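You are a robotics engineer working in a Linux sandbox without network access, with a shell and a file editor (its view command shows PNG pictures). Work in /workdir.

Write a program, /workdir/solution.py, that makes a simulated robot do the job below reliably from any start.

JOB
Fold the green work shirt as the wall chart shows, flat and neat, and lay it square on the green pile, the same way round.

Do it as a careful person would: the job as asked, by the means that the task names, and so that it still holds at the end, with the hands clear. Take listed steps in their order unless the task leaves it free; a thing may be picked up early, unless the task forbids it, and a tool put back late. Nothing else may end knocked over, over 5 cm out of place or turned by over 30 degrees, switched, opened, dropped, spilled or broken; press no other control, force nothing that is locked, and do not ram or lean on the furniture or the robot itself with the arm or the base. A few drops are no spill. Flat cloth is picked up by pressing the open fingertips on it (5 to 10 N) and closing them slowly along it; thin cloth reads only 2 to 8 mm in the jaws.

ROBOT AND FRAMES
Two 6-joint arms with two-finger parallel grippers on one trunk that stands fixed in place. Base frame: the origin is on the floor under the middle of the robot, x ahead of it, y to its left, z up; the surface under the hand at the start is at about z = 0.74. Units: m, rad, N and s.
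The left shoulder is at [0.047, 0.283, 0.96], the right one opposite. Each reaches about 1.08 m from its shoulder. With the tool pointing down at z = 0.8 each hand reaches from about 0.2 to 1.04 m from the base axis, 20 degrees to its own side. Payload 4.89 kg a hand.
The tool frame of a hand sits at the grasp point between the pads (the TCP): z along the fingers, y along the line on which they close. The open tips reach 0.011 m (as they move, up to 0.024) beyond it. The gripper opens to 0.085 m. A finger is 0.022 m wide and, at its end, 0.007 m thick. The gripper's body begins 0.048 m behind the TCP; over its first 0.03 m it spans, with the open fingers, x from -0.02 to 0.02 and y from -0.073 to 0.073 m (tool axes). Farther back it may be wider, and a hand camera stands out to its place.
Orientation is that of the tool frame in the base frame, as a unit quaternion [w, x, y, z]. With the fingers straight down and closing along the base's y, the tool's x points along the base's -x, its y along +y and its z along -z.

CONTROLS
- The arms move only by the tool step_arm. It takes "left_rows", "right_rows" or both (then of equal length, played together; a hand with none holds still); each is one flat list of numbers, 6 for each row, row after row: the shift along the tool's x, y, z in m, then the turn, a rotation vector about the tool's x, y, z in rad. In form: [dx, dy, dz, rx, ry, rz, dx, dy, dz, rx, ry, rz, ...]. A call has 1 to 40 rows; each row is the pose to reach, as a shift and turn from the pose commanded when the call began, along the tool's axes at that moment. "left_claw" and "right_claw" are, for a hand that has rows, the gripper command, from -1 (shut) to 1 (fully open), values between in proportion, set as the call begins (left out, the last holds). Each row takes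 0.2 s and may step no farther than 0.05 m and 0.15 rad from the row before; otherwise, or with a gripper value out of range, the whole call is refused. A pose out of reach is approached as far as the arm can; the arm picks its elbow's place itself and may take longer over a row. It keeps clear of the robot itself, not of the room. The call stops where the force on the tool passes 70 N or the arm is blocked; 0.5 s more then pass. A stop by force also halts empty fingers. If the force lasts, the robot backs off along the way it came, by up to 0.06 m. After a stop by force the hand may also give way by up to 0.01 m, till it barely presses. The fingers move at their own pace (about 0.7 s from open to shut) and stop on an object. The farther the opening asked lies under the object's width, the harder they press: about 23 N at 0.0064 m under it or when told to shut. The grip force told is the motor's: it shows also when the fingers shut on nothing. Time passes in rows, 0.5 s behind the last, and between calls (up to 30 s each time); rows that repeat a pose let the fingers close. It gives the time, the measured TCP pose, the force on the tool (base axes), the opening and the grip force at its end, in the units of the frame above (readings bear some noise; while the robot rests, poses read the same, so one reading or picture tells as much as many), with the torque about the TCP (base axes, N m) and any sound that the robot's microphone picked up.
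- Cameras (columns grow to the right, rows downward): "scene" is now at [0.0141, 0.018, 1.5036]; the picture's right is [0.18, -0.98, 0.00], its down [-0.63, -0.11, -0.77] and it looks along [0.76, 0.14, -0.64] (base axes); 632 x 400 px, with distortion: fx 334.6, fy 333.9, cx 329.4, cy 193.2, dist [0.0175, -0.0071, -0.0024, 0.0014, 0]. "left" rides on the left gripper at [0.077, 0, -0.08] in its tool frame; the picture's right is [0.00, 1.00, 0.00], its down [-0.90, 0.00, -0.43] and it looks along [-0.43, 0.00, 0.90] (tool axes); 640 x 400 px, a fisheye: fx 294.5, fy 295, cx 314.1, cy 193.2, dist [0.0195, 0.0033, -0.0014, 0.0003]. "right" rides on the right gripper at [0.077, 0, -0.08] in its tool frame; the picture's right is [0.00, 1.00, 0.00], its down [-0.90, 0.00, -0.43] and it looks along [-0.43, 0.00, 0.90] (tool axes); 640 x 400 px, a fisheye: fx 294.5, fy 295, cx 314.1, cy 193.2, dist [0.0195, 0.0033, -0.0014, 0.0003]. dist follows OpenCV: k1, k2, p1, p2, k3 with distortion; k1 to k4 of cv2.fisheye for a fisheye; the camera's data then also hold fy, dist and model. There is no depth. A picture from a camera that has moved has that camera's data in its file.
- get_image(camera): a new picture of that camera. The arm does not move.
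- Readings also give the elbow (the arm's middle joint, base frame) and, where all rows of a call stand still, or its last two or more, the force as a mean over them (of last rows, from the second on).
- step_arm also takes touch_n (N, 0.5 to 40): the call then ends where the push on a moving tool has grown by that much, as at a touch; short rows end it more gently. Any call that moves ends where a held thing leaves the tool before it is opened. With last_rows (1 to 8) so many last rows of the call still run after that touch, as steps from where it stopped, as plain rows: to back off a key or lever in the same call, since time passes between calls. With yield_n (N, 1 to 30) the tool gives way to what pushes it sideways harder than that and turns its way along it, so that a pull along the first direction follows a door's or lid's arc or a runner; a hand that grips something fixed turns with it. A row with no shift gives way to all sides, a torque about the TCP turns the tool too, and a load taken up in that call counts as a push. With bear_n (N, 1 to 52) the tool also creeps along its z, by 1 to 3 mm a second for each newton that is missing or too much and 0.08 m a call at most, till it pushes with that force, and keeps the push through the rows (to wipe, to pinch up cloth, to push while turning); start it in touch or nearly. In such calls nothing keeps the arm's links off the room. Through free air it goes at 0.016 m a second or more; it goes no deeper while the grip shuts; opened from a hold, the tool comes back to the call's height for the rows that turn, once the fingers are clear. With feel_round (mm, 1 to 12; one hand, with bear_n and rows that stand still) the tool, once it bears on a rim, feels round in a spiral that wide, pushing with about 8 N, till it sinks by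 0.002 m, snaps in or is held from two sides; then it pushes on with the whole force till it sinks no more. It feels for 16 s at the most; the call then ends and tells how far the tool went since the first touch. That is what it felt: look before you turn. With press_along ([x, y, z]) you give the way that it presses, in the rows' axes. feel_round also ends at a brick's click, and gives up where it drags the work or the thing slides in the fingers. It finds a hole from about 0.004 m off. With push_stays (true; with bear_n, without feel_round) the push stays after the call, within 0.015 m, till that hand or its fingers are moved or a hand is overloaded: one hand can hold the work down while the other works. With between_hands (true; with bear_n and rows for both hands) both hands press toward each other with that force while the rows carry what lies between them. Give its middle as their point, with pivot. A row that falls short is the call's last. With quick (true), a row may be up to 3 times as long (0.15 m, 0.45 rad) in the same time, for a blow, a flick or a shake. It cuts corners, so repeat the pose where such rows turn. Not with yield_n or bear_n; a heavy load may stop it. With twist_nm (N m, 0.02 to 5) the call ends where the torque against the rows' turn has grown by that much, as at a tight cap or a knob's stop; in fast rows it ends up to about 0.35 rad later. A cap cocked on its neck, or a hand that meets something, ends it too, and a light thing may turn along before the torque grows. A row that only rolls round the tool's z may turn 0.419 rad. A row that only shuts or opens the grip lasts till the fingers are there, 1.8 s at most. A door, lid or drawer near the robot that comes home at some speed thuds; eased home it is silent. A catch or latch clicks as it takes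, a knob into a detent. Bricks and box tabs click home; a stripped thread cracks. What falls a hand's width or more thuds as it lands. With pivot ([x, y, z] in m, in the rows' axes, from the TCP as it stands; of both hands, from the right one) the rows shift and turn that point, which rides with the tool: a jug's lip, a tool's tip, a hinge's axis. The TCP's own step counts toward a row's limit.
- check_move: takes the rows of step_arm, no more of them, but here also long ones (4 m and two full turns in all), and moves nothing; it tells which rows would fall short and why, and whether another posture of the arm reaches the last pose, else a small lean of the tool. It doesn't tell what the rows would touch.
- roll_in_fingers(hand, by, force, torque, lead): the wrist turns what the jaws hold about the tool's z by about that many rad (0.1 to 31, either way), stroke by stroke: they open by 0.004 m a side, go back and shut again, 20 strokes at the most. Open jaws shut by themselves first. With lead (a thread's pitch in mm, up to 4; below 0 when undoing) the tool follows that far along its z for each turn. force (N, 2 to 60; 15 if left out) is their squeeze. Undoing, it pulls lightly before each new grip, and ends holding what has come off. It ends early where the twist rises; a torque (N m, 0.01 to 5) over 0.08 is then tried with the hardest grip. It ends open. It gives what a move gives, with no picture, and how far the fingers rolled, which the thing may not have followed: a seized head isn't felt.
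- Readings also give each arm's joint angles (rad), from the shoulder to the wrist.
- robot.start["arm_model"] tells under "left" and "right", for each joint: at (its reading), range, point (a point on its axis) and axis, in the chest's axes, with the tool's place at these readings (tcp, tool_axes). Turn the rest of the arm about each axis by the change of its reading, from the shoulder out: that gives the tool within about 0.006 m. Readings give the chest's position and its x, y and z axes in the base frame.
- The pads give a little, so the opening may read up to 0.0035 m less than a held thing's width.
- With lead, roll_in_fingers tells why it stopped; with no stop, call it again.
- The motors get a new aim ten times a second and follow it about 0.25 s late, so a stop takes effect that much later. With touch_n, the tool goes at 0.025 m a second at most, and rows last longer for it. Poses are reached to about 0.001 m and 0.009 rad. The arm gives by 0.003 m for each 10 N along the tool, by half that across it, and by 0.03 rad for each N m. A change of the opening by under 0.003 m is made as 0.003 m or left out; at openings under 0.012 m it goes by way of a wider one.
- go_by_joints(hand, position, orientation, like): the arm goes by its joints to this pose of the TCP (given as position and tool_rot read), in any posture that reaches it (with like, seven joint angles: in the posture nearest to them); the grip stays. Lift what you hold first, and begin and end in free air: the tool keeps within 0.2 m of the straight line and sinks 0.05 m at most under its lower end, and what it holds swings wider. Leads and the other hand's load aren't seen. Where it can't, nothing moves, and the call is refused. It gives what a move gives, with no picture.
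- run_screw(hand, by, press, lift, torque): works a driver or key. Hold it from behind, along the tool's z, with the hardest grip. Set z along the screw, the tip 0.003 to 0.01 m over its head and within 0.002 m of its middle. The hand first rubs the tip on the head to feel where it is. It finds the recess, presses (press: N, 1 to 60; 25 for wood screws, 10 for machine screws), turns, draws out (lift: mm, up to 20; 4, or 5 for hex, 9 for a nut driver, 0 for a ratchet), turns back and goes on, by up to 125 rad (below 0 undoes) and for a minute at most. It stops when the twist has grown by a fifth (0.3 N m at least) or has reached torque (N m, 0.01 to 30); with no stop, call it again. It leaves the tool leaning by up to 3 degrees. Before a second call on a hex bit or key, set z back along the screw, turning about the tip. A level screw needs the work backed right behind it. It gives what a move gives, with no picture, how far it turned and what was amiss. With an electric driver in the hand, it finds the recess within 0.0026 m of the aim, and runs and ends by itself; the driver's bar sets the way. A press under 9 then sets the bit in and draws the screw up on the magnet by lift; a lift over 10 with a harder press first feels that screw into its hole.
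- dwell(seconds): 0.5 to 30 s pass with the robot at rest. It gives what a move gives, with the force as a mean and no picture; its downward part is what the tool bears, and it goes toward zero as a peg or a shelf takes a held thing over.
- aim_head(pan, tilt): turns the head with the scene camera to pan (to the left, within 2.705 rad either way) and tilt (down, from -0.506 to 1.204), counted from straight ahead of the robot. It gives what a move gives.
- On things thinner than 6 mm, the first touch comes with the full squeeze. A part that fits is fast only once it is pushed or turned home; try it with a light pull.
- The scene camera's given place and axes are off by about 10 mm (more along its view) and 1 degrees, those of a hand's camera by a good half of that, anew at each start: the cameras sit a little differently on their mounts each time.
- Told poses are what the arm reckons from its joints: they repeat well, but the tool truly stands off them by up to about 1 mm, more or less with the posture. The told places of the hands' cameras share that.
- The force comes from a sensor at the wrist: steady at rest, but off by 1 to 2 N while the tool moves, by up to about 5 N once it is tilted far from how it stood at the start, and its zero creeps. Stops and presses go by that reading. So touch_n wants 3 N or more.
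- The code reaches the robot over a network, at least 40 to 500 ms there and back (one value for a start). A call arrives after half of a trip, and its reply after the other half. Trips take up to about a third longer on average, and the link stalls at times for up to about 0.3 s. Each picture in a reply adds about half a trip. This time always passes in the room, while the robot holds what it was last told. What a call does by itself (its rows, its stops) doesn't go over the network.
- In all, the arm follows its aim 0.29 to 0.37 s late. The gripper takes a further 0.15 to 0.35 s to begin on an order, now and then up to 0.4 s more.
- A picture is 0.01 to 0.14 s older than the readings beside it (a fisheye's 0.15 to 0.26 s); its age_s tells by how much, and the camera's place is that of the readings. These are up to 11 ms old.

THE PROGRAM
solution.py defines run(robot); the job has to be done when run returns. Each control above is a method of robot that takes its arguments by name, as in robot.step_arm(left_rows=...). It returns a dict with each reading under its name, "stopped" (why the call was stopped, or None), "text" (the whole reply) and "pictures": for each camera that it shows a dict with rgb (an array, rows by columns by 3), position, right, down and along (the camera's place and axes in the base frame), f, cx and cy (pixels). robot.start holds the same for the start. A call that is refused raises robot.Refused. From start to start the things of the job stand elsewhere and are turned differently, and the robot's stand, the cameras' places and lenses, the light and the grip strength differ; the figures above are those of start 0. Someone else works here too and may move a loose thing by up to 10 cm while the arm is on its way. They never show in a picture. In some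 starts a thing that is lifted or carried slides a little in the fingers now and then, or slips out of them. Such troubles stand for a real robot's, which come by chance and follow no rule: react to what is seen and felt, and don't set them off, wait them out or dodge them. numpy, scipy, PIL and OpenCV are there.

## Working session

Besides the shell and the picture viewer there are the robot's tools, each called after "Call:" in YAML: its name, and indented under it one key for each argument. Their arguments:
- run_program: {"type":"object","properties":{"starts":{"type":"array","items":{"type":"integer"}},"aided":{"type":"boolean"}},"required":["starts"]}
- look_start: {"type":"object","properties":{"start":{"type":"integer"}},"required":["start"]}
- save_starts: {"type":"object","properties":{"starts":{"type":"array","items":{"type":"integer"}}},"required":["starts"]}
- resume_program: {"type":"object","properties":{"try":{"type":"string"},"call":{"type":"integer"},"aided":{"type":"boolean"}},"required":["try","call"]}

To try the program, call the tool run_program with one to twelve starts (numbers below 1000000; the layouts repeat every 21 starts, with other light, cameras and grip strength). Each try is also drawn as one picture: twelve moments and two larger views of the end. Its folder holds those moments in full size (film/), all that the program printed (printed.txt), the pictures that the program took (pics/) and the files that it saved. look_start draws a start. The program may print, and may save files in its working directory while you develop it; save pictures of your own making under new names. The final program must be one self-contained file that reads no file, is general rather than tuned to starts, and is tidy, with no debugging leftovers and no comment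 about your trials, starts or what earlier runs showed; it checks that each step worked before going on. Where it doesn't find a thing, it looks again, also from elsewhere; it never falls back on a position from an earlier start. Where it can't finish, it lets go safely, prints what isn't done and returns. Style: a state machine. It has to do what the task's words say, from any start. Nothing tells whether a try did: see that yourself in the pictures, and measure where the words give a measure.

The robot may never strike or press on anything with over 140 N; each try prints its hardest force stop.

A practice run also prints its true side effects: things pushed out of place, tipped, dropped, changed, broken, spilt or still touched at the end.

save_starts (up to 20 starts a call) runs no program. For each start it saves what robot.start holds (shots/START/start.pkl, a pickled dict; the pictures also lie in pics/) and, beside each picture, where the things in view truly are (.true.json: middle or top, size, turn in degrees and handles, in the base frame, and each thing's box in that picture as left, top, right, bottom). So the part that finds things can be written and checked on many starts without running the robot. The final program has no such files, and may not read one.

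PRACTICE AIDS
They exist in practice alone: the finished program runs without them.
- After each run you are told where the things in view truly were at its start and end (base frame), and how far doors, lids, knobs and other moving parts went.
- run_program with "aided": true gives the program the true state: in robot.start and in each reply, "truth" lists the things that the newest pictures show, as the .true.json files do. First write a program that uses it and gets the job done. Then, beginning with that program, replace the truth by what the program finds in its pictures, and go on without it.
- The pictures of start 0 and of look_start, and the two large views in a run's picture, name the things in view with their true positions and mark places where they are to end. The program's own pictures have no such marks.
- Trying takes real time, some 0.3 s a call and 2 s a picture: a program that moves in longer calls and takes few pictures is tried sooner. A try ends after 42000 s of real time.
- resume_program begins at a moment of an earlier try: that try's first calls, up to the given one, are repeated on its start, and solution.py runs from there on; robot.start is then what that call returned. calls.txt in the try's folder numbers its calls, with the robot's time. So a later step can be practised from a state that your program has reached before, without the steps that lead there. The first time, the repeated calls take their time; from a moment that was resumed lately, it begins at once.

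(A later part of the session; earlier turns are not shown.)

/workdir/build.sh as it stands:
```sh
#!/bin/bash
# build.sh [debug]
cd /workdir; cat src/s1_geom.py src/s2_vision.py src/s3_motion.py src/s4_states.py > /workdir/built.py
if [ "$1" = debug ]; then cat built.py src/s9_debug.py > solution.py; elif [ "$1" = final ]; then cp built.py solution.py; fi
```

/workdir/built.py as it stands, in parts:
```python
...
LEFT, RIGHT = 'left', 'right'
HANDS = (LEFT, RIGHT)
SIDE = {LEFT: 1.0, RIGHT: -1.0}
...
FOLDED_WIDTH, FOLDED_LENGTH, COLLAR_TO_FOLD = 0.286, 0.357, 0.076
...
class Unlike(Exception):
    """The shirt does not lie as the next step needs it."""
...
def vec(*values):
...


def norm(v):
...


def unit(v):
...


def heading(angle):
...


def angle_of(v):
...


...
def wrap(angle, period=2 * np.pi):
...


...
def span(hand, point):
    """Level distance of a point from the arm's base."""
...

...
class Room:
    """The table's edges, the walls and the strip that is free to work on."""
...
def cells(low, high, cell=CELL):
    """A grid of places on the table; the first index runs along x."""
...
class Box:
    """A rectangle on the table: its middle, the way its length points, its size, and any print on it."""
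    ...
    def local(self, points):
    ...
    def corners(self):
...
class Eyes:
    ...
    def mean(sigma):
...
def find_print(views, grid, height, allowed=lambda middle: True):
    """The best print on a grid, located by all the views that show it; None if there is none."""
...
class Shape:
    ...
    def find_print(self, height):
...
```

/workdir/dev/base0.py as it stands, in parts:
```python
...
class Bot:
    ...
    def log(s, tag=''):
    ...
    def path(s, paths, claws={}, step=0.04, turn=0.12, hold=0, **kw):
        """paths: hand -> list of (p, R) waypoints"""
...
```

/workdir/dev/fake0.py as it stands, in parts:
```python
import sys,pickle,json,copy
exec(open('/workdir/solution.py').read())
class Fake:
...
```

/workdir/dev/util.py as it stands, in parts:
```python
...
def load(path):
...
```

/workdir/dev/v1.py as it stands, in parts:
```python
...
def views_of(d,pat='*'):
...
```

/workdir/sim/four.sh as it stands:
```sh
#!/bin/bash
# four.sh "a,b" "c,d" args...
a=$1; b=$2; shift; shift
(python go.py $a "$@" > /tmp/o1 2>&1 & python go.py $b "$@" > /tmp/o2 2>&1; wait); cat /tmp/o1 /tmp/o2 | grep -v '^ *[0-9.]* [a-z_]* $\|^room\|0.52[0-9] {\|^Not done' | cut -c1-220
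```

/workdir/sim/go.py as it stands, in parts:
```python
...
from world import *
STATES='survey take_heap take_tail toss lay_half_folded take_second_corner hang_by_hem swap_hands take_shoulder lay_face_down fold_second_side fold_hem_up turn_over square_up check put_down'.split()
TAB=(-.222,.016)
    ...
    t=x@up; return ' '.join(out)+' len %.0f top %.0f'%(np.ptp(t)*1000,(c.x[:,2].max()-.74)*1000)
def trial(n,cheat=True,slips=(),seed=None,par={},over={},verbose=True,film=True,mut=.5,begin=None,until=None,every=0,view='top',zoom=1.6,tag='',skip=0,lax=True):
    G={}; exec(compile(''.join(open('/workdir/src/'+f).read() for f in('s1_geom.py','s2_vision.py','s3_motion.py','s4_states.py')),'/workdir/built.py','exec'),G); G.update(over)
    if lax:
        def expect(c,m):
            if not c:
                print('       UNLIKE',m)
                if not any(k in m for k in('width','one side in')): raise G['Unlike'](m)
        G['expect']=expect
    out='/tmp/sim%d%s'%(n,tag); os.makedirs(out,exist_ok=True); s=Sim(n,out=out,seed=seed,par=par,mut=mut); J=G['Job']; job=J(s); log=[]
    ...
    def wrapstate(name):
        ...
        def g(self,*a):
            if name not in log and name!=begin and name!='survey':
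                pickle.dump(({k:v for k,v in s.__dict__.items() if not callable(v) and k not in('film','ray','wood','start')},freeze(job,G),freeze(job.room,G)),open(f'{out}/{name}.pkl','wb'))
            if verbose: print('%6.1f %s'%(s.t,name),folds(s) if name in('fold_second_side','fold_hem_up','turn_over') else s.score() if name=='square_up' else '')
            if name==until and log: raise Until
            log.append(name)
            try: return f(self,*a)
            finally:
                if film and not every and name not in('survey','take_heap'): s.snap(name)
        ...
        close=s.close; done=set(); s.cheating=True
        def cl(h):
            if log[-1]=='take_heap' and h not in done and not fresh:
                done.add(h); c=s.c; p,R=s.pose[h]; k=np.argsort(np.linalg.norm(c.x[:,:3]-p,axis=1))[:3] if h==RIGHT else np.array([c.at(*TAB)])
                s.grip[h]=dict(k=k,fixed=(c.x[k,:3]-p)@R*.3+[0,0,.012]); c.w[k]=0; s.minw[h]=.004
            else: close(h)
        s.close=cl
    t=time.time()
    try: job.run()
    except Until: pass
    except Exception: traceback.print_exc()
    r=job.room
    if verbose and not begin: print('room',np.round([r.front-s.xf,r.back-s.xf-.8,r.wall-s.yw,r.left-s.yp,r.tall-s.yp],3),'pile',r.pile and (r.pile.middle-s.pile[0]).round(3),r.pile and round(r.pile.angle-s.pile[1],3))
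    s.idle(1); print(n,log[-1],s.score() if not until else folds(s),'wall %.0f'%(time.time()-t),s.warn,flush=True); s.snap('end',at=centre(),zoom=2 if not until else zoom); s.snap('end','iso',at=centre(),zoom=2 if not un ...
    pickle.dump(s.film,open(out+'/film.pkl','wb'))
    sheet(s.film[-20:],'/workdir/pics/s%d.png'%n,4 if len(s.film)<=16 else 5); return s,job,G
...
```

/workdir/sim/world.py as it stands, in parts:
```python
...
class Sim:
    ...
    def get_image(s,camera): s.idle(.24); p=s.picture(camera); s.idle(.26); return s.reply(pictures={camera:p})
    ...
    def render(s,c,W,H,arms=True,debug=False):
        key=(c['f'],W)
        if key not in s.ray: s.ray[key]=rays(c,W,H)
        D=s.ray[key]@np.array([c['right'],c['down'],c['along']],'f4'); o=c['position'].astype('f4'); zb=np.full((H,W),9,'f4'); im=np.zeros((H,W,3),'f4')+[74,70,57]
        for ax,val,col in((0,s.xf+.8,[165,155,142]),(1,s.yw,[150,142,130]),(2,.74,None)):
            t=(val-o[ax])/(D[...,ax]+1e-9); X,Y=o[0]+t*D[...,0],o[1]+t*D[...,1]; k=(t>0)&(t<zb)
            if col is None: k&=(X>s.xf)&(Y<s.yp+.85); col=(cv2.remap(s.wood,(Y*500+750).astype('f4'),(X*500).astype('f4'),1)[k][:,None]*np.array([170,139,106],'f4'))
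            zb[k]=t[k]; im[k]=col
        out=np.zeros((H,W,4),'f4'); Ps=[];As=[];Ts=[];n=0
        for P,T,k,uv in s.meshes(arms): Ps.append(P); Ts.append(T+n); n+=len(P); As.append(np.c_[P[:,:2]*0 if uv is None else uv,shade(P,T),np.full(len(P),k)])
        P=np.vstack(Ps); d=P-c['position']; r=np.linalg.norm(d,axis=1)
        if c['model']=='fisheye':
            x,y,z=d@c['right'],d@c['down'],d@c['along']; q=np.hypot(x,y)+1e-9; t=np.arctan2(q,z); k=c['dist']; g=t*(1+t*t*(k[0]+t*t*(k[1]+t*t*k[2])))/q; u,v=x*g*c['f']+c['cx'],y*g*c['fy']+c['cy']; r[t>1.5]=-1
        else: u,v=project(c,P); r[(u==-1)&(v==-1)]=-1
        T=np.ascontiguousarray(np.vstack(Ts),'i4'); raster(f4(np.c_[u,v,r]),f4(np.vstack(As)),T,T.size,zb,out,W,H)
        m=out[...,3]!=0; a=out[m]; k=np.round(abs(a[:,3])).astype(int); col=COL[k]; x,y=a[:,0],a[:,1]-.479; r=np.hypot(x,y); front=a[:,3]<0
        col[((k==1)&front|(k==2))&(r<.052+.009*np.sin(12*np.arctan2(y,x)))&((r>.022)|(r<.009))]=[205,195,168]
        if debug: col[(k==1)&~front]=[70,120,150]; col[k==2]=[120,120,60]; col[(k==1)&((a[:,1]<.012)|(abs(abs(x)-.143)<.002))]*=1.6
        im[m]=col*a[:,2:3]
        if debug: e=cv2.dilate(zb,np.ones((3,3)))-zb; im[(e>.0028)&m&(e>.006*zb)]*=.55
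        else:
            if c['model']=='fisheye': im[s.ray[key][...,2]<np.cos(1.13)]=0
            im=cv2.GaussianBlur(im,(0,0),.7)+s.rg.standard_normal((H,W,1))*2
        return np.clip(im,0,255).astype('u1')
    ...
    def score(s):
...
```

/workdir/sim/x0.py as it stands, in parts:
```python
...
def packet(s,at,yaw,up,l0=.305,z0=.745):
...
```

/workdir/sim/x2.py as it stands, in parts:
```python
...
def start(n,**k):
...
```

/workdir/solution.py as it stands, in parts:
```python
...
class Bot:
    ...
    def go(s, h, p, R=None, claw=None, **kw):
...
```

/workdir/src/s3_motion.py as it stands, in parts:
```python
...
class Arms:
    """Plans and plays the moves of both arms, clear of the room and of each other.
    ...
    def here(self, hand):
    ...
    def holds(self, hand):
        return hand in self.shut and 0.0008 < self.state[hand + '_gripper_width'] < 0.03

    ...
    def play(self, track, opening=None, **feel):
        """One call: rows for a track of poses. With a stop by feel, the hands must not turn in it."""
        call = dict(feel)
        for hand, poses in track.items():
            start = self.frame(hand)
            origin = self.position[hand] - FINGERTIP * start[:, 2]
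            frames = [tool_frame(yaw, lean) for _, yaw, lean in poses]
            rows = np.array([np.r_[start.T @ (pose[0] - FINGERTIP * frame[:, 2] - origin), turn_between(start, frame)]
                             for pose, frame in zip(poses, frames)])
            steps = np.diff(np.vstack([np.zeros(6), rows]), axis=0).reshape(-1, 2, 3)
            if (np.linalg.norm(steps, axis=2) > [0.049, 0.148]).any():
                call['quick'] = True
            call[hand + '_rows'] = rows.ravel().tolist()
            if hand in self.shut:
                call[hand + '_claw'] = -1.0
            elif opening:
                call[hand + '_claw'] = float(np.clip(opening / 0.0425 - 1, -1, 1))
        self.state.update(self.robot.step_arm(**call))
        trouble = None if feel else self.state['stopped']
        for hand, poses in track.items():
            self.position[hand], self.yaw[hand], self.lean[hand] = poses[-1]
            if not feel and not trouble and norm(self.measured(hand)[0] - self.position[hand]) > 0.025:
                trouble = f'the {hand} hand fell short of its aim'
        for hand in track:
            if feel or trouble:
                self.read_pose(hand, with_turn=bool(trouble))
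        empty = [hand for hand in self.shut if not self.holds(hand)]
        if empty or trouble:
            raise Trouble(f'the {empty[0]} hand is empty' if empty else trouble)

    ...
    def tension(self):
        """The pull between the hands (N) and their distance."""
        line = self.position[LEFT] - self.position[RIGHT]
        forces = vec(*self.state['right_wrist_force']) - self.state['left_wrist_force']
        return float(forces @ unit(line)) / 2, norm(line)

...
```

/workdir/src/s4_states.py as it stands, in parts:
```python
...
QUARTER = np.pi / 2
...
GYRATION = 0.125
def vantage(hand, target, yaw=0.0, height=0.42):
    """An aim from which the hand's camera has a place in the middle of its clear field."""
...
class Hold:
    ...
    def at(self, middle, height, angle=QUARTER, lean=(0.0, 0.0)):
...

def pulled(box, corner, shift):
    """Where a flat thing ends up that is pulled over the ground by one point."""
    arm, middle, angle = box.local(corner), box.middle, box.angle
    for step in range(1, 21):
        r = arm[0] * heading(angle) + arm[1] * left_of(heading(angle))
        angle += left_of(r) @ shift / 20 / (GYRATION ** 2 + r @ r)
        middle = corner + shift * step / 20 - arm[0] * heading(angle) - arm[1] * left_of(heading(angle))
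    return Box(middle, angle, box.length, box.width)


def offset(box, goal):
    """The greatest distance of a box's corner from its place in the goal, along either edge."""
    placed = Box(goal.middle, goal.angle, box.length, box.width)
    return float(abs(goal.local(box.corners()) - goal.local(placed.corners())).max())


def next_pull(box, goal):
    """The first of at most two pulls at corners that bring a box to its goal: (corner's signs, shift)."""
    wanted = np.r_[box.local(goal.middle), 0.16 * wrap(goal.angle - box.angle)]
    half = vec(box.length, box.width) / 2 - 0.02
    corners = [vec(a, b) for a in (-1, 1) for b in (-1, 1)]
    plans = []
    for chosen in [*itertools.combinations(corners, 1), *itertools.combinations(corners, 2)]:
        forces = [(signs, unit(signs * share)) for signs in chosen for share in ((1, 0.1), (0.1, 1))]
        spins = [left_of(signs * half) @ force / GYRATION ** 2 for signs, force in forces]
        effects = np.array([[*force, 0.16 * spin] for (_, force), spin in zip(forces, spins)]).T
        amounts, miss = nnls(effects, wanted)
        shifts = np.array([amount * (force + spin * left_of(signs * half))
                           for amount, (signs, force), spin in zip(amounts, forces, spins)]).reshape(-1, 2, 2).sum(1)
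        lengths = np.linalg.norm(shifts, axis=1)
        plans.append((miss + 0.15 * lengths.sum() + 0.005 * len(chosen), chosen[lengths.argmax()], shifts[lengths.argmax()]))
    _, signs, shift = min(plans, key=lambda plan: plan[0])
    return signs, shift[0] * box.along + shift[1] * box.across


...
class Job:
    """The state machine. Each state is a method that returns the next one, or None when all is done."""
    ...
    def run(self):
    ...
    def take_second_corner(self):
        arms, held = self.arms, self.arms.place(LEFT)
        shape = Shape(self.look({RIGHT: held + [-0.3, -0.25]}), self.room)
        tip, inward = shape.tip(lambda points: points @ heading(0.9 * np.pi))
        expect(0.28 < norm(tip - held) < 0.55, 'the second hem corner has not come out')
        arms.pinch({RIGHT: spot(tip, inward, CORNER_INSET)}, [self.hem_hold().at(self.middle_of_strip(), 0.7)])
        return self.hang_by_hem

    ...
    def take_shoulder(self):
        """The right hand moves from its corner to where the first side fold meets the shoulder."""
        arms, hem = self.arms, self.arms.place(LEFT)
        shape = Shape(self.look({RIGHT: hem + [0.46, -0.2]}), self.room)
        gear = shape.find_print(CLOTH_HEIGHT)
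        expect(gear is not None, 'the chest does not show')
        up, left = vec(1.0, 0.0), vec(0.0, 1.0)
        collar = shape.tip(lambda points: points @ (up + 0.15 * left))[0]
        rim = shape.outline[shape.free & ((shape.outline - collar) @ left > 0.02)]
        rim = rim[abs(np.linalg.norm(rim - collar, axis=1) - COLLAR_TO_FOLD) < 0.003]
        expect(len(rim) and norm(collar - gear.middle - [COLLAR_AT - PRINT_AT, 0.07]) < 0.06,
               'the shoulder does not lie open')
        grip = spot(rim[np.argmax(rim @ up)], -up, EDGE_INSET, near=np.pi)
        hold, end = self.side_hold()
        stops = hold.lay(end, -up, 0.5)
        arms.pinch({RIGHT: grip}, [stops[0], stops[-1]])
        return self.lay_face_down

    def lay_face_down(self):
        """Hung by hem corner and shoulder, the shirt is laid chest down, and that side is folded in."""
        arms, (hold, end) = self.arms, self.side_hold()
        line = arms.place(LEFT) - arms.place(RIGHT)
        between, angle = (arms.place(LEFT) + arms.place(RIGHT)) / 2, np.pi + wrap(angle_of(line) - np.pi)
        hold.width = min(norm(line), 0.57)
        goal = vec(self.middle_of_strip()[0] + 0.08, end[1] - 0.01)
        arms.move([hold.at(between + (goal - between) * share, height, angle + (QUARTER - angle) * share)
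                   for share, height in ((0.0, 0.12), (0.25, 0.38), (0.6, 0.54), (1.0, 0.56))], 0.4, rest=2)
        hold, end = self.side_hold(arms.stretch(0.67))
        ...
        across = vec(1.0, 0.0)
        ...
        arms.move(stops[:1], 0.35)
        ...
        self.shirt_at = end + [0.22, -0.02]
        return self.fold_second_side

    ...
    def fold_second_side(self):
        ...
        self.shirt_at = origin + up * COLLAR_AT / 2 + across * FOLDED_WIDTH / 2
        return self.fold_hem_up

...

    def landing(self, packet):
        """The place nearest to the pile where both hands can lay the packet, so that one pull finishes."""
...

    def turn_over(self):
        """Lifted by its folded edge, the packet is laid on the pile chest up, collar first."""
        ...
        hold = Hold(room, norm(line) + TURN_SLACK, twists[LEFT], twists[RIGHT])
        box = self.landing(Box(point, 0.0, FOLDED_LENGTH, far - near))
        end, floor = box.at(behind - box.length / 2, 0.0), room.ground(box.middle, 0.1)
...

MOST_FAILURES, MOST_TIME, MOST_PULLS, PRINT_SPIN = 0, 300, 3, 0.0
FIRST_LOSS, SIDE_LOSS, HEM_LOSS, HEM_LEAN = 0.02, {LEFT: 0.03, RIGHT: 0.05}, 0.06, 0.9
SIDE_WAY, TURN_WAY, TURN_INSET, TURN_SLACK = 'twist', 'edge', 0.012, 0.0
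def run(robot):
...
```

```bash
cd /workdir; python - <<'E'
p='src/s4_states.py'; s=open(p).read()
a=s.index("    def landing(self, packet):"); b=s.index("    def turn_over(self):")
s=s[:a]+'''    def landing(self, width):
        """The place on or next to the pile where both hands can lay the packet, at best a diagonal pull away."""
        pile, steps = self.room.pile, np.arange(0.0, 0.55, 0.01)
        for back, aside in sorted(itertools.product(steps, steps), key=lambda s: s[1] + 0.6 * abs(s[0] - 1.25 * s[1])):
            box = Box(pile.at(-back, aside), pile.angle, FOLDED_LENGTH, width)
            grips = [box.at(along, width / 2 - 0.02) for along in (box.length / 2 + 0.01, 0.02 - box.length / 2)]
            if max(span(LEFT, grip) for grip in grips) < 1.055 and box.corners()[:, 0].min() > self.room.front - 0.01:
                return box
        raise Unlike('the pile is out of reach')

'''+s[b:]
s=s.replace("self.landing(Box(point, 0.0, FOLDED_LENGTH, far - near))","self.landing(far - near)")
a=s.index("def pulled("); b=s.index("def offset(")
s=s[:a]+'''def pulled(box, point, shift):
    """Where a flat thing ends up that is pulled over the ground by one point: it swings in behind it."""
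    arm = point - box.middle
    askew = wrap(angle_of(arm) - angle_of(shift))
    left = 2 * np.arctan(np.tan(askew / 2) * np.exp(-norm(shift) * norm(arm) / (GYRATION ** 2 + arm @ arm)))
    return Box(point + shift - norm(arm) * heading(angle_of(shift) + left), box.angle + left - askew, box.length, box.width)


'''+s[b:]
s=s.replace("    return signs, shift[0] * box.along + shift[1] * box.across","    return signs, min(norm(shift), 0.22) * unit(shift[0] * box.along + shift[1] * box.across)")
s=s.replace("MOST_PULLS, PRINT_SPIN = 0, 300, 3,","MOST_PULLS, PRINT_SPIN = 0, 300, 6,")
open(p,'w').write(s)
E
./build.sh; cat > /tmp/l.py <<'E'
exec(open('/workdir/built.py').read())
L={1:(.39,.705,-.725,-2),2:(.29,.565,-.752,13),9:(.44,.771,-.797,3),11:(.39,.731,-.606,14),12:(.29,.611,-.627,-2),6:(.34,.657,-.5,-10),0:(.34,.68,-.424,-5)}
for n,(xf,x,y,a) in L.items():
    goal=Box((x,y),np.radians(a),.357,.286); j=Job.__new__(Job); j.room=Room(); j.room.pile=goal; j.room.front=xf
    box=j.landing(.286); print(n,goal.local(box.middle).round(2))
    for k in range(8):
        if offset(box,goal)<.012: break
        sg,sh=next_pull(box,goal); c=box.at(*(sg*(vec(box.length,box.width)/2-.02))); box=pulled(box,c,sh)
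        print('   ',sg,sh.round(3),'->',goal.local(box.middle).round(3),'%.0f'%np.degrees(box.angle-goal.angle),'over %.2f span %.2f'%(xf-box.corners()[:,0].min(),span(RIGHT,c+sh)))
E
python /tmp/l.py
```

```text
1 [-0.15  0.24]
    [ 1. -1.] [ 0.059 -0.212] -> [-0.036  0.074] -19 over -0.06 span 0.82
    [ 1. -1.] [ 0.063 -0.043] -> [0.012 0.022] -13 over -0.12 span 0.90
    [-1. -1.] [ 0.005 -0.064] -> [-0.002 -0.006] -1 over -0.13 span 0.64
2 [-0.04  0.15]
    [ 1. -1.] [ 0.018 -0.179] -> [0.008 0.028] -26 over -0.07 span 0.78
    [-1. -1.] [ 0.019 -0.113] -> [-0.026 -0.018] -5 over -0.06 span 0.61
    [1. 1.] [0.008 0.037] -> [-0.003  0.005] -1 over -0.07 span 0.65
9 [-0.13  0.35]
    [ 1. -1.] [ 0.011 -0.22 ] -> [-0.057  0.189] -27 over -0.04 span 0.83
    [ 1. -1.] [ 0.103 -0.141] -> [0.027 0.036] -23 over -0.14 span 0.98
    [-1. -1.] [-0.    -0.117] -> [-0.01  -0.014] -2 over -0.14 span 0.75
    [1. 1.] [0.005 0.02 ] -> [ 0.001 -0.001] 0 over -0.15 span 0.90
11 [-0.12  0.1 ]
    [ 1. -1.] [ 0.141 -0.066] -> [0.002 0.003] -1 over -0.14 span 0.90
12 [-0.11  0.09]
    [ 1. -1.] [ 0.108 -0.093] -> [0.002 0.002] -0 over -0.14 span 0.78
6 [-0.09  0.05]
    [ 1. -1.] [ 0.08  -0.052] -> [-0.011  0.   ] 4 over -0.11 span 0.76
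    [1. 1.] [ 0.019 -0.012] -> [0.    0.002] 0 over -0.12 span 0.78
0 [-0.04  0.03]
    [ 1. -1.] [ 0.037 -0.034] -> [-0. -0.] 0 over -0.15 span 0.78
```

```bash
cd /workdir/sim; cat > var.py <<'E'
from go import *
V={3:('twist','edge',.9),4:('lean','lean',.9),8:('edge','corner',.3),13:('twist','lean',.3),17:('lean','corner',.9),18:('edge','edge',.9),20:('twist','corner',.3),0:('lean','edge',.3),19:('edge','lean',.9),12:('twist','corner',.9),1:('lean','edge',.3),5:('edge','lean',.3)}
subprocess.run('/workdir/build.sh')
for n in eval('['+sys.argv[1]+']'):
    print('---',n,V[n]); trial(n,verbose=0,over=dict(SIDE_WAY=V[n][0],TURN_WAY=V[n][1],HEM_LEAN=V[n][2],MOST_PULLS=3))
E
(python var.py 3,4,8,13,17,18 > /tmp/o1 2>&1 & python var.py 20,0,19,12,1,5 > /tmp/o2 2>&1; wait); cat /tmp/o1 /tmp/o2 | cut -c1-250
```

```text
--- 3 ('twist', 'edge', 0.9)
       UNLIKE the packet does not come square
square_up: the packet does not come square
Not done: the shirt does not lie folded and square on the pile.
3 square_up BAD up=1 size 294x347 fill 0.90 edges(n,f,r,l) [ 31. -33.  39.   7.] yaw -7.1 collar -42 bump 33 t=169 rub 0.0 wall 17 []
--- 4 ('lean', 'lean', 0.9)
The shirt lies folded on the pile.
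4 square_up BAD up=1 size 330x340 fill 0.84 edges(n,f,r,l) [ 24. -44.  47.  -3.] yaw -5.1 collar -36 bump 41 t=155 rub 0.0 wall 17 []
--- 8 ('edge', 'corner', 0.3)
       UNLIKE the shirt does not lie face down with one side in
square_up: the right hand is empty
Not done: the shirt does not lie folded and square on the pile.
8 square_up BAD up=1 size 300x387 fill 0.77 edges(n,f,r,l) [ 12. -64.  24.  74.] yaw 17.4 collar 79 bump 47 t=147 rub 0.0 wall 15 []
--- 13 ('twist', 'lean', 0.3)
       UNLIKE the sides are not folded to width
square_up: the right hand is empty
Not done: the shirt does not lie folded and square on the pile.
13 square_up BAD up=1 size 313x316 fill 0.88 edges(n,f,r,l) [ 37. -83.   4.  26.] yaw -7.4 collar -24 bump 38 t=165 rub 0.0 wall 18 []
--- 17 ('lean', 'corner', 0.9)
       UNLIKE the sides are not folded to width
square_up: the right hand is empty
Not done: the shirt does not lie folded and square on the pile.
17 square_up BAD up=1 size 343x365 fill 0.78 edges(n,f,r,l) [ 15. -29.  -1.  80.] yaw -1.9 collar 14 bump 44 t=135 rub 0.0 wall 15 []
--- 18 ('edge', 'edge', 0.9)
square_up: the right hand is empty
Not done: the shirt does not lie folded and square on the pile.
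18 square_up BAD up=1 size 328x334 fill 0.90 edges(n,f,r,l) [ 25. -46.  33.  17.] yaw 6.9 collar 29 bump 46 t=134 rub 0.0 wall 14 []
--- 20 ('twist', 'corner', 0.3)
       UNLIKE the sides are not folded to width
square_up: the right hand is empty
Not done: the shirt does not lie folded and square on the pile.
20 square_up BAD up=1 size 297x308 fill 0.86 edges(n,f,r,l) [ -1. -58.  31.  -5.] yaw -8.5 collar -46 bump 37 t=135 rub 0.0 wall 15 ['overstretch 2 @114.6', 'overstretch 3 @114.8']
--- 0 ('lean', 'edge', 0.3)
       UNLIKE the sides are not folded to width
       UNLIKE the packet does not come square
square_up: the packet does not come square
Not done: the shirt does not lie folded and square on the pile.
0 square_up BAD up=1 size 309x360 fill 0.85 edges(n,f,r,l) [ 51. -52. -17.  41.] yaw -4.5 collar -16 bump 26 t=169 rub 0.0 wall 18 []
--- 19 ('edge', 'lean', 0.9)
       UNLIKE the packet does not come square
square_up: the packet does not come square
Not done: the shirt does not lie folded and square on the pile.
19 square_up BAD up=1 size 325x392 fill 0.85 edges(n,f,r,l) [ 58. -49.  42.  50.] yaw -10.3 collar -67 bump 49 t=166 rub 0.0 wall 17 []
--- 12 ('twist', 'corner', 0.9)
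       UNLIKE the packet does not come square
square_up: the packet does not come square
Not done: the shirt does not lie folded and square on the pile.
12 square_up BAD up=1 size 334x362 fill 0.84 edges(n,f,r,l) [ 64. -57.  13.  51.] yaw -19.3 collar -60 bump 45 t=169 rub 0.0 wall 18 []
--- 1 ('lean', 'edge', 0.3)
square_up: the right hand is empty
Not done: the shirt does not lie folded and square on the pile.
1 square_up BAD up=1 size 286x416 fill 0.78 edges(n,f,r,l) [ 66. -68. -43. 154.] yaw -46.7 collar -88 bump 49 t=164 rub 0.0 wall 18 []
--- 5 ('edge', 'lean', 0.3)
square_up: the right hand is empty
Not done: the shirt does not lie folded and square on the pile.
5 square_up BAD up=1 size 330x356 fill 0.84 edges(n,f,r,l) [ 37. -67.  49.  22.] yaw -4.7 collar -22 bump 37 t=137 rub 0.0 wall 14 []
```

```bash
cd /workdir; cat > /tmp/sp.py <<'E'
import sys; sys.path.insert(0,'/workdir/dev')
from v1 import *
import re,ast
for n in (0,3,4,5,6,7,10,13,14,15,16,19):
    d=f'runs/005_start{n}'; V=views_of(d)
    L=[l for l in open(d+'/log.txt') if "'green work shirt'" in l]; t=ast.literal_eval(L[-1].strip())
    if t['lies_open']<.6: continue
    oc=np.array(t['own_corners'])[:,:2]; neck=vec(*t['neck'][:2]); up=unit(neck-oc[:2].mean(0)); c=neck-up*.17
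    for v in V[-2:]:
        g=find_print([v],cells(c-.15,c+.15),.005)
        if g and g.spin is not None: print(n,v.name,t['lies_open'],'spin-up %.1f'%np.degrees(wrap(g.spin-angle_of(up),np.pi/6)),'spin-(neck-g) %.1f'%np.degrees(wrap(g.spin-angle_of(neck-g.middle),np.pi/6)),norm(neck-g.middle).__round__(3))
E
python /tmp/sp.py; python - <<'E'
import pickle
for n in (3,4,8,13,17,18,20,0,19,12,1,5):
    s=pickle.load(open(f'/workdir/shots/{n}/start.pkl','rb')); print(n,s['left_position'],s['right_position'])
E
```

```text
3 [0.564, 0.2038, 1.0302] [0.5614, -0.2363, 1.0489]
4 [0.5807, 0.3368, 1.0146] [0.5359, -0.1643, 1.0432]
8 [0.5681, 0.1946, 1.0226] [0.6654, -0.2392, 1.0746]
13 [0.5533, 0.2439, 1.1027] [0.6445, -0.3021, 1.1088]
17 [0.5312, 0.1795, 1.035] [0.5797, -0.1773, 1.0788]
18 [0.6212, 0.3753, 1.05] [0.5351, -0.1672, 1.0737]
20 [0.6373, 0.2861, 1.1164] [0.6353, -0.351, 1.0807]
0 [0.5057, 0.2424, 1.04] [0.5267, -0.1915, 1.1123]
19 [0.6075, 0.2688, 1.093] [0.624, -0.277, 1.0929]
12 [0.554, 0.0841, 1.0187] [0.4508, -0.3873, 1.0869]
1 [0.5604, -0.0133, 1.0438] [0.496, -0.5586, 1.0851]
5 [0.5189, 0.2876, 1.0967] [0.6342, -0.3164, 1.1068]
```

```bash
cd /workdir; cat > /tmp/sp.py <<'E'
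import sys; sys.path.insert(0,'/workdir/dev')
from v1 import *
import re,ast
for n in (0,3,4,5,6,7,10,13,14,15,16,19):
    d=f'runs/005_start{n}'; V=views_of(d)
    L=[l for l in open(d+'/log.txt') if "'green work shirt'" in l]; t=ast.literal_eval(L[-1].strip())
    print(n,t['lies_open'],[v.name for v in V])
    oc=np.array(t['own_corners'])[:,:2]; neck=vec(*t['neck'][:2]); up=unit(neck-oc[:2].mean(0)); c=neck-up*.17
    for v in V[-2:]:
        g=find_print([v],cells(c-.15,c+.15),.005)
        if g: print('   ',v.name,g.spin is not None and ('spin-up %.1f'%np.degrees(wrap(g.spin-angle_of(up),np.pi/6)),'spin-(neck-g) %.1f'%np.degrees(wrap(g.spin-angle_of(neck-g.middle),np.pi/6))),norm(neck-g.middle).__round__(3))
E
python /tmp/sp.py
```

```text
0 0.08 ['000_left', '000_right', '003_left', '010_right', '021_left']
3 0.17 ['000_left', '000_right', '003_left', '010_right', '021_left', '032_right', '033_left']
4 0.13 ['000_left', '000_right', '003_left', '011_right', '021_left']
5 0.23 ['000_left', '000_right', '003_left', '010_right', '021_left']
    021_left False 0.041
6 0.08 ['000_left', '000_right', '003_left', '010_right', '021_left', '032_right', '033_left']
7 0.23 ['000_left', '000_right', '003_left', '011_right', '021_left', '032_right', '033_left']
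10 0.06 ['000_left', '000_right', '003_left', '011_right', '021_left']
13 0.08 ['000_left', '000_right', '003_left', '010_right']
14 0.1 ['000_left', '000_right', '004_left', '010_right', '021_left', '033_right', '034_left']
    033_right False 0.027
    034_left False 0.027
15 0.08 ['000_left', '000_right', '003_left', '010_right', '020_left', '031_right', '032_left']
16 0.23 ['000_left', '000_right', '003_left', '011_right', '021_left', '032_right', '033_left', '044_right', '045_left']
    044_right False 0.155
19 0.64 ['000_left', '000_right', '003_left', '010_right', '021_left', '033_right', '034_left', '044_right', '045_left']
```

```bash
cd /workdir; cat > src/s9_debug.py <<'E'


# ================================================================ practice only
import time as _time
_LOG = open('log.txt', 'w')
_T0 = _time.time()
_NOW = {'state': 'start', 'n': 0}
exec(_VARIANTS)


def log(*a):
    print(*a, file=_LOG, flush=True)


def _r(v, k=3):
    return np.round(np.asarray(v, float), k).tolist()


class Logged:
    def __init__(self, robot):
        self.r, self.start, self.Refused, self.last = robot, robot.start, robot.Refused, None
        self.note('start', robot.start, {})

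    def note(self, name, r, k):
        extra = {a: b for a, b in k.items() if not a.endswith('_rows')}
        rows = max([len(b) // 6 for a, b in k.items() if a.endswith('_rows')] + [0])
        log(f"#{_NOW['n']} {_NOW['state']} {name} rows={rows} {extra} t={r.get('time')} wall={_time.time() - _T0:.0f} stopped={r.get('stopped')}")
        if name == 'step_arm':
            for h in HANDS:
                if h + '_rows' in k:
                    log('    ', h, _r(r[h + '_position'], 4), 'F', _r(r[h + '_wrist_force'], 1), 'w', r[h + '_gripper_width'])
        for t in r.get('truth') or []:
            if t['name'] == 'green work shirt' and t != self.last or name == 'start' and 'green' in t['name']:
                self.last = t
                log('     T', {a: b for a, b in t.items() if a != 'box'})

    def __getattr__(self, name):
        def call(**k):
            try:
                r = getattr(self.r, name)(**k)
            except self.Refused as e:
                log('REFUSED', name, e)
                raise
            _NOW['n'] += 1
            self.note(name, r, k)
            return r
        return call


def expect(condition, otherwise):
    if not condition:
        log('UNLIKE', otherwise)
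        if not any(k in otherwise for k in LAX):
            raise Unlike(otherwise)


def _wrap_state(name):
    f = getattr(Job, name)

    def g(self):
        _NOW['state'] = name
        log('=====', name, self.arms.state['time'])
        if self.arms.state['time'] > STOP_AT or name == UNTIL:
            print('stopped before', name)
            return None
        try:
            return f(self)
        except (Trouble, Unlike):
            raise
        except Exception as e:
            import traceback
            log(traceback.format_exc())
            raise Unlike('crash ' + repr(e))
    g.__name__ = name
    setattr(Job, name, g)


for _n in 'survey take_heap take_tail toss lay_half_folded take_second_corner hang_by_hem swap_hands take_shoulder lay_face_down fold_second_side fold_hem_up turn_over square_up check put_down'.split():
    if hasattr(Job, _n):
        _wrap_state(_n)

_look, _move, _pinch, _stretch = Job.look, Arms.move, Arms.pinch, Arms.stretch
_LATE = ('fold_second_side', 'fold_hem_up', 'turn_over', 'square_up')


def _look2(self, targets, inward=0.0):
    if _NOW['state'] in _LATE:
        for h in targets:
            if h in self.arms.shut:
                self.robot.get_image(camera=h)
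    views = _look(self, targets, inward)
    if _NOW['state'] in _LATE:
        self.robot.get_image(camera='scene')
        if CLOSE:
            at = self.packet.middle if _NOW['state'] == 'square_up' else self.shirt_at
            d = 0.2 if _NOW['state'] in _LATE[:2] else 0.14
            stop = {h: vantage(h, at + [0.0, d * SIDE[h]], -SIDE[h] * QUARTER, 0.24) for h in HANDS
                    if span(h, at + [0.0, d * SIDE[h]]) < 0.95}
            back = {h: self.arms.here(h) for h in stop}
            _move(self.arms, [stop], rest=2)
            for h in stop:
                self.robot.get_image(camera=h)
            if len(stop) == 2 and _NOW['state'] == 'square_up':
                _move(self.arms, [back])
    return views


def _move2(self, stops, *a, **k):
    _move(self, stops, *a, **k)
    if len(self.shut) and _NOW['state'] in ('hang_by_hem', 'lay_face_down') + _LATE:
        self.robot.get_image(camera='scene')


def _pinch2(self, spots, later=(), **k):
    log('     pinch', {h: (_r(a.position), round(a.yaw, 2)) for h, a in spots.items()})
    _pinch(self, spots, later, **k)


def _stretch2(self, most):
    r = _stretch(self, most)
    log('     stretch', round(r, 4))
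    return r


Job.look, Arms.move, Arms.pinch, Arms.stretch = _look2, _move2, _pinch2, _stretch2


def run(robot):
    key = round(robot.start['left_position'][0], 4)
    globals().update(COMMON)
    globals().update(VARIANTS.get(key, {}))
    log('variant', VARIANTS.get(key))
    job = Job(Logged(robot))
    job.run()
    r = job.room
    log('room', {k: round(v, 3) for k, v in vars(r).items() if k != 'pile'}, r.pile and (_r(r.pile.middle), r.pile.angle, r.pile.length))
E
cat > build.sh <<'E'
#!/bin/bash
# build.sh [debug|final]
cd /workdir; cat src/s1_geom.py src/s2_vision.py src/s3_motion.py src/s4_states.py > /workdir/built.py
if [ "$1" = debug ]; then python dev/mkdebug.py; elif [ "$1" = final ]; then cp built.py solution.py; fi
E
cat > dev/mkdebug.py <<'E'
import pickle
G={}; exec(open('/workdir/src/variants.py').read(),G)
V={round(pickle.load(open(f'/workdir/shots/{n}/start.pkl','rb'))['left_position'][0],4):v for n,v in G['V'].items()}
assert len(V)==len(G['V'])
d=open('/workdir/src/s9_debug.py').read().replace('exec(_VARIANTS)',f"VARIANTS = {V!r}\nCOMMON = {G['COMMON']!r}")
open('/workdir/solution.py','w').write(open('/workdir/built.py').read()+d); print('starts',list(G['V']))
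E
cat > src/variants.py <<'E'
COMMON=dict(LAX=('width','one side in'),STOP_AT=205,UNTIL=None,CLOSE=True,MOST_FAILURES=3,MOST_TIME=190,MOST_PULLS=3,PRINT_SPIN=-0.164)
_V={3:('twist','edge',.9),4:('lean','lean',.9),8:('edge','corner',.3),13:('twist','lean',.3),17:('lean','corner',.9),18:('edge','edge',.9),20:('twist','corner',.3),0:('lean','edge',.3),19:('edge','lean',.9),12:('twist','corner',.9),1:('lean','edge',.3),5:('edge','lean',.3)}
V={n:dict(SIDE_WAY=a,TURN_WAY=b,HEM_LEAN=c) for n,(a,b,c) in _V.items()}
E
./build.sh debug; cat > sim/dbg.py <<'E'
"""Run /workdir/solution.py as it is in my simulator (with the cheats of go.py)."""
from go import *
import go
src=open('/workdir/solution.py').read(); os.chdir('/tmp')
n=int(sys.argv[1]); s=Sim(n,out='/tmp'); G={}; exec(compile(src,'/workdir/solution.py','exec'),G)
G['run'](s); print(s.score(),s.warn)
E
cd sim; python dbg.py 3; grep -v '^    ' /tmp/log.txt | cut -c1-150 | head -70
```

```text
starts [3, 4, 8, 13, 17, 18, 20, 0, 19, 12, 1, 5]
lay_half_folded: the right hand is empty
take_tail: the shirt is not in sight
take_tail: the shirt is not in sight
take_tail: the cloth is out of reach
Not done: the shirt does not lie folded and square on the pile.
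BAD up=1 size 204x216 fill 0.79 edges(n,f,r,l) [  88. -233. -373.  311.] yaw -159.7 collar 321 bump 37 t=194 rub 0.0 ['overstretch 2 @17.8', 'overstretch 3 @17.8', 'overstretch 4 @17.8', 'overstretch 5 @17.9']
variant {'SIDE_WAY': 'twist', 'TURN_WAY': 'edge', 'HEM_LEAN': 0.9}
#0 start start rows=0 {} t=0 wall=0 stopped=None
===== survey 0
#1 survey step_arm rows=5 {'quick': True} t=1.9000000000000012 wall=0 stopped=None
#2 survey get_image rows=0 {'camera': 'left'} t=2.4000000000000017 wall=0 stopped=None
#3 survey get_image rows=0 {'camera': 'right'} t=2.900000000000002 wall=0 stopped=None
#4 survey step_arm rows=9 {'quick': True} t=5.599999999999969 wall=0 stopped=None
#5 survey get_image rows=0 {'camera': 'left'} t=6.099999999999958 wall=0 stopped=None
#6 survey get_image rows=0 {'camera': 'right'} t=6.599999999999947 wall=0 stopped=None
#7 survey aim_head rows=0 {'pan': -0.10134650977353953, 'tilt': 0.62} t=7.799999999999922 wall=1 stopped=None
===== take_heap 5.599999999999969
#8 take_heap step_arm rows=4 {'quick': True, 'left_claw': 0.0588235294117645, 'right_claw': 0.0588235294117645} t=9.499999999999886 wall=1 stopped=Non
#9 take_heap get_image rows=0 {'camera': 'left'} t=9.999999999999876 wall=1 stopped=None
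#10 take_heap get_image rows=0 {'camera': 'right'} t=10.499999999999865 wall=1 stopped=None
#11 take_heap step_arm rows=8 {'quick': True, 'left_claw': 0.0588235294117645, 'right_claw': 0.0588235294117645} t=12.999999999999812 wall=2 stopped=N
#12 take_heap step_arm rows=1 {'bear_n': 6.5, 'left_claw': -1.0, 'right_claw': -1.0} t=15.579999999999757 wall=2 stopped=None
===== lay_half_folded 15.579999999999757
#13 lay_half_folded step_arm rows=13 {'quick': True, 'left_claw': -1.0, 'right_claw': -1.0} t=18.67999999999969 wall=2 stopped=the held thing left the
===== put_down 18.67999999999969
#14 put_down step_arm rows=12 {'quick': True, 'right_claw': 0.0588235294117645} t=22.45999999999961 wall=3 stopped=None
#15 put_down step_arm rows=9 {'quick': True, 'left_claw': -1.0} t=25.159999999999553 wall=3 stopped=None
#16 put_down step_arm rows=16 {'quick': True, 'left_claw': -1.0} t=29.259999999999465 wall=4 stopped=None
===== take_heap 29.259999999999465
#17 take_heap step_arm rows=12 {'quick': True, 'left_claw': 0.0588235294117645, 'right_claw': 0.0588235294117645} t=33.01999999999956 wall=5 stopped=N
#18 take_heap get_image rows=0 {'camera': 'left'} t=33.51999999999964 wall=5 stopped=None
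#19 take_heap get_image rows=0 {'camera': 'right'} t=34.01999999999972 wall=5 stopped=None
#20 take_heap step_arm rows=6 {'quick': True} t=36.12000000000005 wall=6 stopped=None
#21 take_heap step_arm rows=6 {'quick': True, 'right_claw': 0.0588235294117645} t=38.220000000000375 wall=6 stopped=None
#22 take_heap step_arm rows=1 {'bear_n': 6.5, 'right_claw': -1.0} t=40.10000000000067 wall=6 stopped=None
===== take_tail 40.10000000000067
#23 take_tail step_arm rows=13 {'quick': True, 'right_claw': -1.0} t=43.60000000000122 wall=7 stopped=None
#24 take_tail step_arm rows=14 {'right_claw': -1.0} t=47.300000000001795 wall=7 stopped=None
#25 take_tail step_arm rows=6 {'quick': True, 'left_claw': 0.0588235294117645} t=49.40000000000212 wall=8 stopped=None
#26 take_tail get_image rows=0 {'camera': 'left'} t=49.9000000000022 wall=8 stopped=None
===== put_down 49.40000000000212
#27 put_down step_arm rows=14 {'quick': True, 'left_claw': 0.0588235294117645} t=53.60000000000278 wall=9 stopped=None
#28 put_down step_arm rows=12 {'quick': True, 'right_claw': -1.0} t=56.900000000003295 wall=9 stopped=None
#29 put_down step_arm rows=16 {'right_claw': -1.0} t=61.000000000003936 wall=10 stopped=None
===== take_heap 61.000000000003936
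#30 take_heap step_arm rows=12 {'quick': True, 'left_claw': 0.0588235294117645, 'right_claw': 0.0588235294117645} t=64.66000000000427 wall=11 stopped=
#31 take_heap get_image rows=0 {'camera': 'left'} t=65.16000000000417 wall=11 stopped=None
#32 take_heap get_image rows=0 {'camera': 'right'} t=65.66000000000408 wall=11 stopped=None
===== toss 64.66000000000427
#33 toss step_arm rows=4 {'quick': True} t=67.36000000000374 wall=11 stopped=None
#34 toss step_arm rows=6 {'quick': True, 'left_claw': 0.0588235294117645} t=69.46000000000332 wall=11 stopped=None
#35 toss step_arm rows=1 {'bear_n': 6.5, 'left_claw': -1.0} t=71.76000000000286 wall=11 stopped=None
===== put_down 71.76000000000286
#36 put_down step_arm rows=10 {'quick': True, 'right_claw': 0.0588235294117645} t=74.66000000000228 wall=12 stopped=None
#37 put_down step_arm rows=15 {'quick': True, 'left_claw': -1.0} t=78.56000000000151 wall=13 stopped=None
#38 put_down step_arm rows=16 {'quick': True, 'left_claw': -1.0} t=82.6600000000007 wall=14 stopped=None
===== take_heap 82.6600000000007
#39 take_heap step_arm rows=12 {'quick': True, 'left_claw': 0.0588235294117645, 'right_claw': 0.0588235294117645} t=86.39999999999995 wall=15 stopped=
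#40 take_heap get_image rows=0 {'camera': 'left'} t=86.89999999999985 wall=15 stopped=None
#41 take_heap get_image rows=0 {'camera': 'right'} t=87.39999999999975 wall=15 stopped=None
#42 take_heap step_arm rows=6 {'quick': True} t=89.49999999999933 wall=15 stopped=None
#43 take_heap step_arm rows=6 {'quick': True, 'right_claw': 0.0588235294117645} t=91.59999999999891 wall=15 stopped=None
#44 take_heap step_arm rows=1 {'bear_n': 6.5, 'right_claw': -1.0} t=93.41999999999855 wall=15 stopped=None
===== take_tail 93.41999999999855
#45 take_tail step_arm rows=13 {'quick': True, 'right_claw': -1.0} t=96.91999999999786 wall=17 stopped=None
#46 take_tail step_arm rows=14 {'right_claw': -1.0} t=100.61999999999712 wall=18 stopped=None
#47 take_tail step_arm rows=6 {'quick': True, 'left_claw': 0.0588235294117645} t=102.7199999999967 wall=18 stopped=None
#48 take_tail get_image rows=0 {'camera': 'left'} t=103.2199999999966 wall=18 stopped=None
===== put_down 102.7199999999967
#49 put_down step_arm rows=14 {'quick': True, 'left_claw': 0.0588235294117645} t=106.91999999999587 wall=20 stopped=None
#50 put_down step_arm rows=12 {'quick': True, 'right_claw': -1.0} t=110.21999999999521 wall=20 stopped=None
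#51 put_down step_arm rows=16 {'right_claw': -1.0} t=114.3199999999944 wall=21 stopped=None
===== take_heap 114.3199999999944
#52 take_heap step_arm rows=20 {'quick': True, 'left_claw': 0.0588235294117645, 'right_claw': 0.0588235294117645} t=119.55999999999335 wall=23 stopped
#53 take_heap get_image rows=0 {'camera': 'left'} t=120.05999999999325 wall=23 stopped=None
#54 take_heap get_image rows=0 {'camera': 'right'} t=120.55999999999315 wall=23 stopped=None
```

```bash
cd /workdir/sim; python - <<'E'
s=open('go.py').read()
s=s.replace("skip=0,lax=True):","skip=0,lax=True,debug=False):")
s=s.replace("    if lax:\n","""    if debug:
        os.chdir('/tmp'); G={}; exec(compile(open('/workdir/solution.py').read(),'/workdir/solution.py','exec'),G); lax=False
    if lax:
""")
s=s.replace("if name not in log and name!=begin and name!='survey':","if name not in log and name!=begin and name!='survey' and not debug:")
s=s.replace("    try: job.run()\n","""    try:
        if debug: G['Job']=lambda r:(job.__init__(r),job)[1]; G['run'](s)
        else: job.run()
""")
open('go.py','w').write(s)
E
./four.sh 3,1 4,19 debug=1; grep -c get_image /tmp/log.txt; grep 'UNLIKE\|Trace\|=====' /tmp/log.txt
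```

```text
       stretch 0.469 {'left': array([-0.238,  0.   ]), 'right': array([0.238, 0.   ])}
       stretch 0.609 {'left': array([-0.238,  0.   ]), 'right': array([-0.127,  0.602])}
  74.4 fold_second_side -142..238(380) -142..238(371) -119..238(354) -119..360(461) -119..238(331) len 619 top 66
  93.6 fold_hem_up -142..143(264) -142..143(281) -142..143(269) -119..143(261) -119..143(248) len 601 top 58
 112.3 turn_over -142..143(275) -142..143(270) -119..143(260) -119..143(261) -119..143(251) len 300 top 77
 136.6 square_up BAD up=1 size 265x301 fill 0.90 edges(n,f,r,l) [   5. -101.   -7.   23.] yaw 10.6 collar 29 bump 42 t=137 rub 0.0
 158.0 square_up BAD up=1 size 302x303 fill 0.85 edges(n,f,r,l) [ 26. -81.  -7.  29.] yaw 10.7 collar 42 bump 47 t=158 rub 0.0
 178.5 square_up BAD up=1 size 304x307 fill 0.84 edges(n,f,r,l) [ 26. -76.  -6.  29.] yaw 11.0 collar 46 bump 48 t=179 rub 0.0
 199.0 square_up BAD up=1 size 304x306 fill 0.85 edges(n,f,r,l) [ 26. -79.  -5.  29.] yaw 11.5 collar 43 bump 42 t=199 rub 0.0
square_up: the packet does not come square
3 square_up BAD up=1 size 284x306 fill 0.89 edges(n,f,r,l) [ 25. -99.  -3.  28.] yaw 11.1 collar 35 bump 42 t=213 rub 0.0 wall 24 []
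       stretch 0.468 {'left': array([-0.238,  0.   ]), 'right': array([0.238, 0.   ])}
       stretch 0.611 {'left': array([-0.238,  0.   ]), 'right': array([-0.142,  0.594])}
  74.8 fold_second_side -142..238(380) -142..238(379) -142..238(379) -142..360(493) -142..238(361) len 623 top 45
  94.2 fold_hem_up -142..143(270) -142..143(282) -142..143(266) -142..119(261) -142..119(243) len 617 top 82
 113.3 turn_over -142..143(263) -142..143(274) -142..143(275) -142..143(264) -142..119(250) len 308 top 75
 137.0 square_up BAD up=1 size 286x291 fill 0.88 edges(n,f,r,l) [ 169. -244. -232.  244.] yaw -0.3 collar 216 bump 74 t=137 rub 0.0
square_up: the right hand is empty
 155.9 square_up BAD up=1 size 282x309 fill 0.88 edges(n,f,r,l) [ 194. -245. -233.  241.] yaw -0.0 collar 218 bump 79 t=156 rub 0.0
square_up: the chest does not lie flat on top
take_tail: the cloth is out of reach
stopped before take_tail
The shirt lies folded on the pile.
1 take_tail BAD up=1 size 249x288 fill 0.81 edges(n,f,r,l) [ 108. -195. -515.  532.] yaw -25.0 collar 465 bump 52 t=208 rub 0.0 wall 23 []
       stretch 0.467 {'left': array([-0.238,  0.   ]), 'right': array([0.238, 0.   ])}
       stretch 0.614 {'left': array([-0.238,  0.   ]), 'right': array([-0.15 ,  0.625])}
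  74.5 fold_second_side -142..238(379) -142..238(379) -142..238(380) -142..360(502) -142..238(376) len 660 top 46
  93.9 fold_hem_up -142..143(276) -142..143(266) -142..119(259) -142..95(237) -142..95(232) len 662 top 55
 113.3 turn_over -142..143(265) -142..143(236) -142..119(259) -142..119(241) -142..95(237) len 345 top 93
 140.0 square_up BAD up=1 size 319x331 fill 0.87 edges(n,f,r,l) [ 18. -34.  15.  14.] yaw 3.4 collar 7 bump 18 t=140 rub 0.0
 162.9 square_up BAD up=1 size 316x334 fill 0.83 edges(n,f,r,l) [ 16. -22. -12.  33.] yaw 13.0 collar 57 bump 46 t=163 rub 0.0
The shirt lies folded on the pile.
4 square_up BAD up=1 size 315x335 fill 0.84 edges(n,f,r,l) [ 16. -19. -12.  34.] yaw 11.7 collar 44 bump 49 t=175 rub 0.0 wall 20 []
       stretch 0.470 {'left': array([-0.238,  0.   ]), 'right': array([0.238, 0.   ])}
       stretch 0.611 {'left': array([-0.238,  0.   ]), 'right': array([-0.15 ,  0.625])}
  73.8 fold_second_side -166..238(355) -166..238(393) -166..238(403) -166..333(460) -166..238(361) len 646 top 49
  92.4 fold_hem_up -166..238(276) -166..143(303) -166..119(285) -166..119(279) -166..119(267) len 658 top 54
 111.1 turn_over -166..214(303) -166..166(270) -166..143(292) -166..119(285) -166..238(288) len 351 top 86
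 135.2 square_up BAD up=1 size 296x344 fill 0.87 edges(n,f,r,l) [  70. -133.   -1.   57.] yaw -4.9 collar -29 bump 37 t=135 rub 0.0
 155.1 square_up BAD up=1 size 332x349 fill 0.85 edges(n,f,r,l) [ 60. -88.   9.  55.] yaw -15.4 collar -105 bump 31 t=155 rub 0.0
square_up: the right hand is empty
 170.5 square_up BAD up=1 size 337x347 fill 0.84 edges(n,f,r,l) [ 70. -93.   7.  56.] yaw -13.5 collar -89 bump 37 t=170 rub 0.0
square_up: the right hand is empty
 185.8 square_up BAD up=1 size 337x347 fill 0.84 edges(n,f,r,l) [ 70. -93.   7.  56.] yaw -13.5 collar -89 bump 37 t=186 rub 0.0
square_up: the packet does not come square
19 square_up BAD up=1 size 337x347 fill 0.84 edges(n,f,r,l) [ 70. -93.   7.  56.] yaw -13.5 collar -89 bump 37 t=198 rub 0.0 wall 22 []
57
===== survey 0
===== take_heap 5.99999999999996
===== lay_half_folded 16.519999999999737
===== take_second_corner 26.959999999999514
===== hang_by_hem 36.22000000000006
===== take_shoulder 50.22000000000225
===== lay_face_down 59.960000000003774
===== fold_second_side 74.30000000000236
===== fold_hem_up 93.6999999999985
===== turn_over 112.81999999999469
===== square_up 136.459999999996
===== square_up 155.86000000000593
UNLIKE the chest does not lie flat on top
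===== take_heap 164.12000000001015
===== take_tail 174.88000000001566
===== put_down 184.38000000002052
===== take_heap 195.98000000002645
===== take_tail 206.800000000032
```

```bash
cd /workdir; python - <<'E'
p='src/s9_debug.py'; s=open(p).read()
s=s.replace("""        except (Trouble, Unlike):
            raise
""","""        except (Trouble, Unlike) as e:
            if isinstance(e, Unlike) and name in END_ON:
                print('ended in', name, e)
                return None
            raise
""")
open(p,'w').write(s)
E
sed -i "s/STOP_AT=205/END_ON=('square_up',),STOP_AT=180/; s/MOST_TIME=190/MOST_TIME=170/" src/variants.py; ./build.sh debug; cd sim; python go.py 4 debug=1 verbose=0 | tail -3
```

```text
starts [3, 4, 8, 13, 17, 18, 20, 0, 19, 12, 1, 5]
The shirt lies folded on the pile.
4 square_up BAD up=1 size 315x335 fill 0.84 edges(n,f,r,l) [ 16. -19. -12.  34.] yaw 11.7 collar 44 bump 49 t=175 rub 0.0 wall 19 []
```

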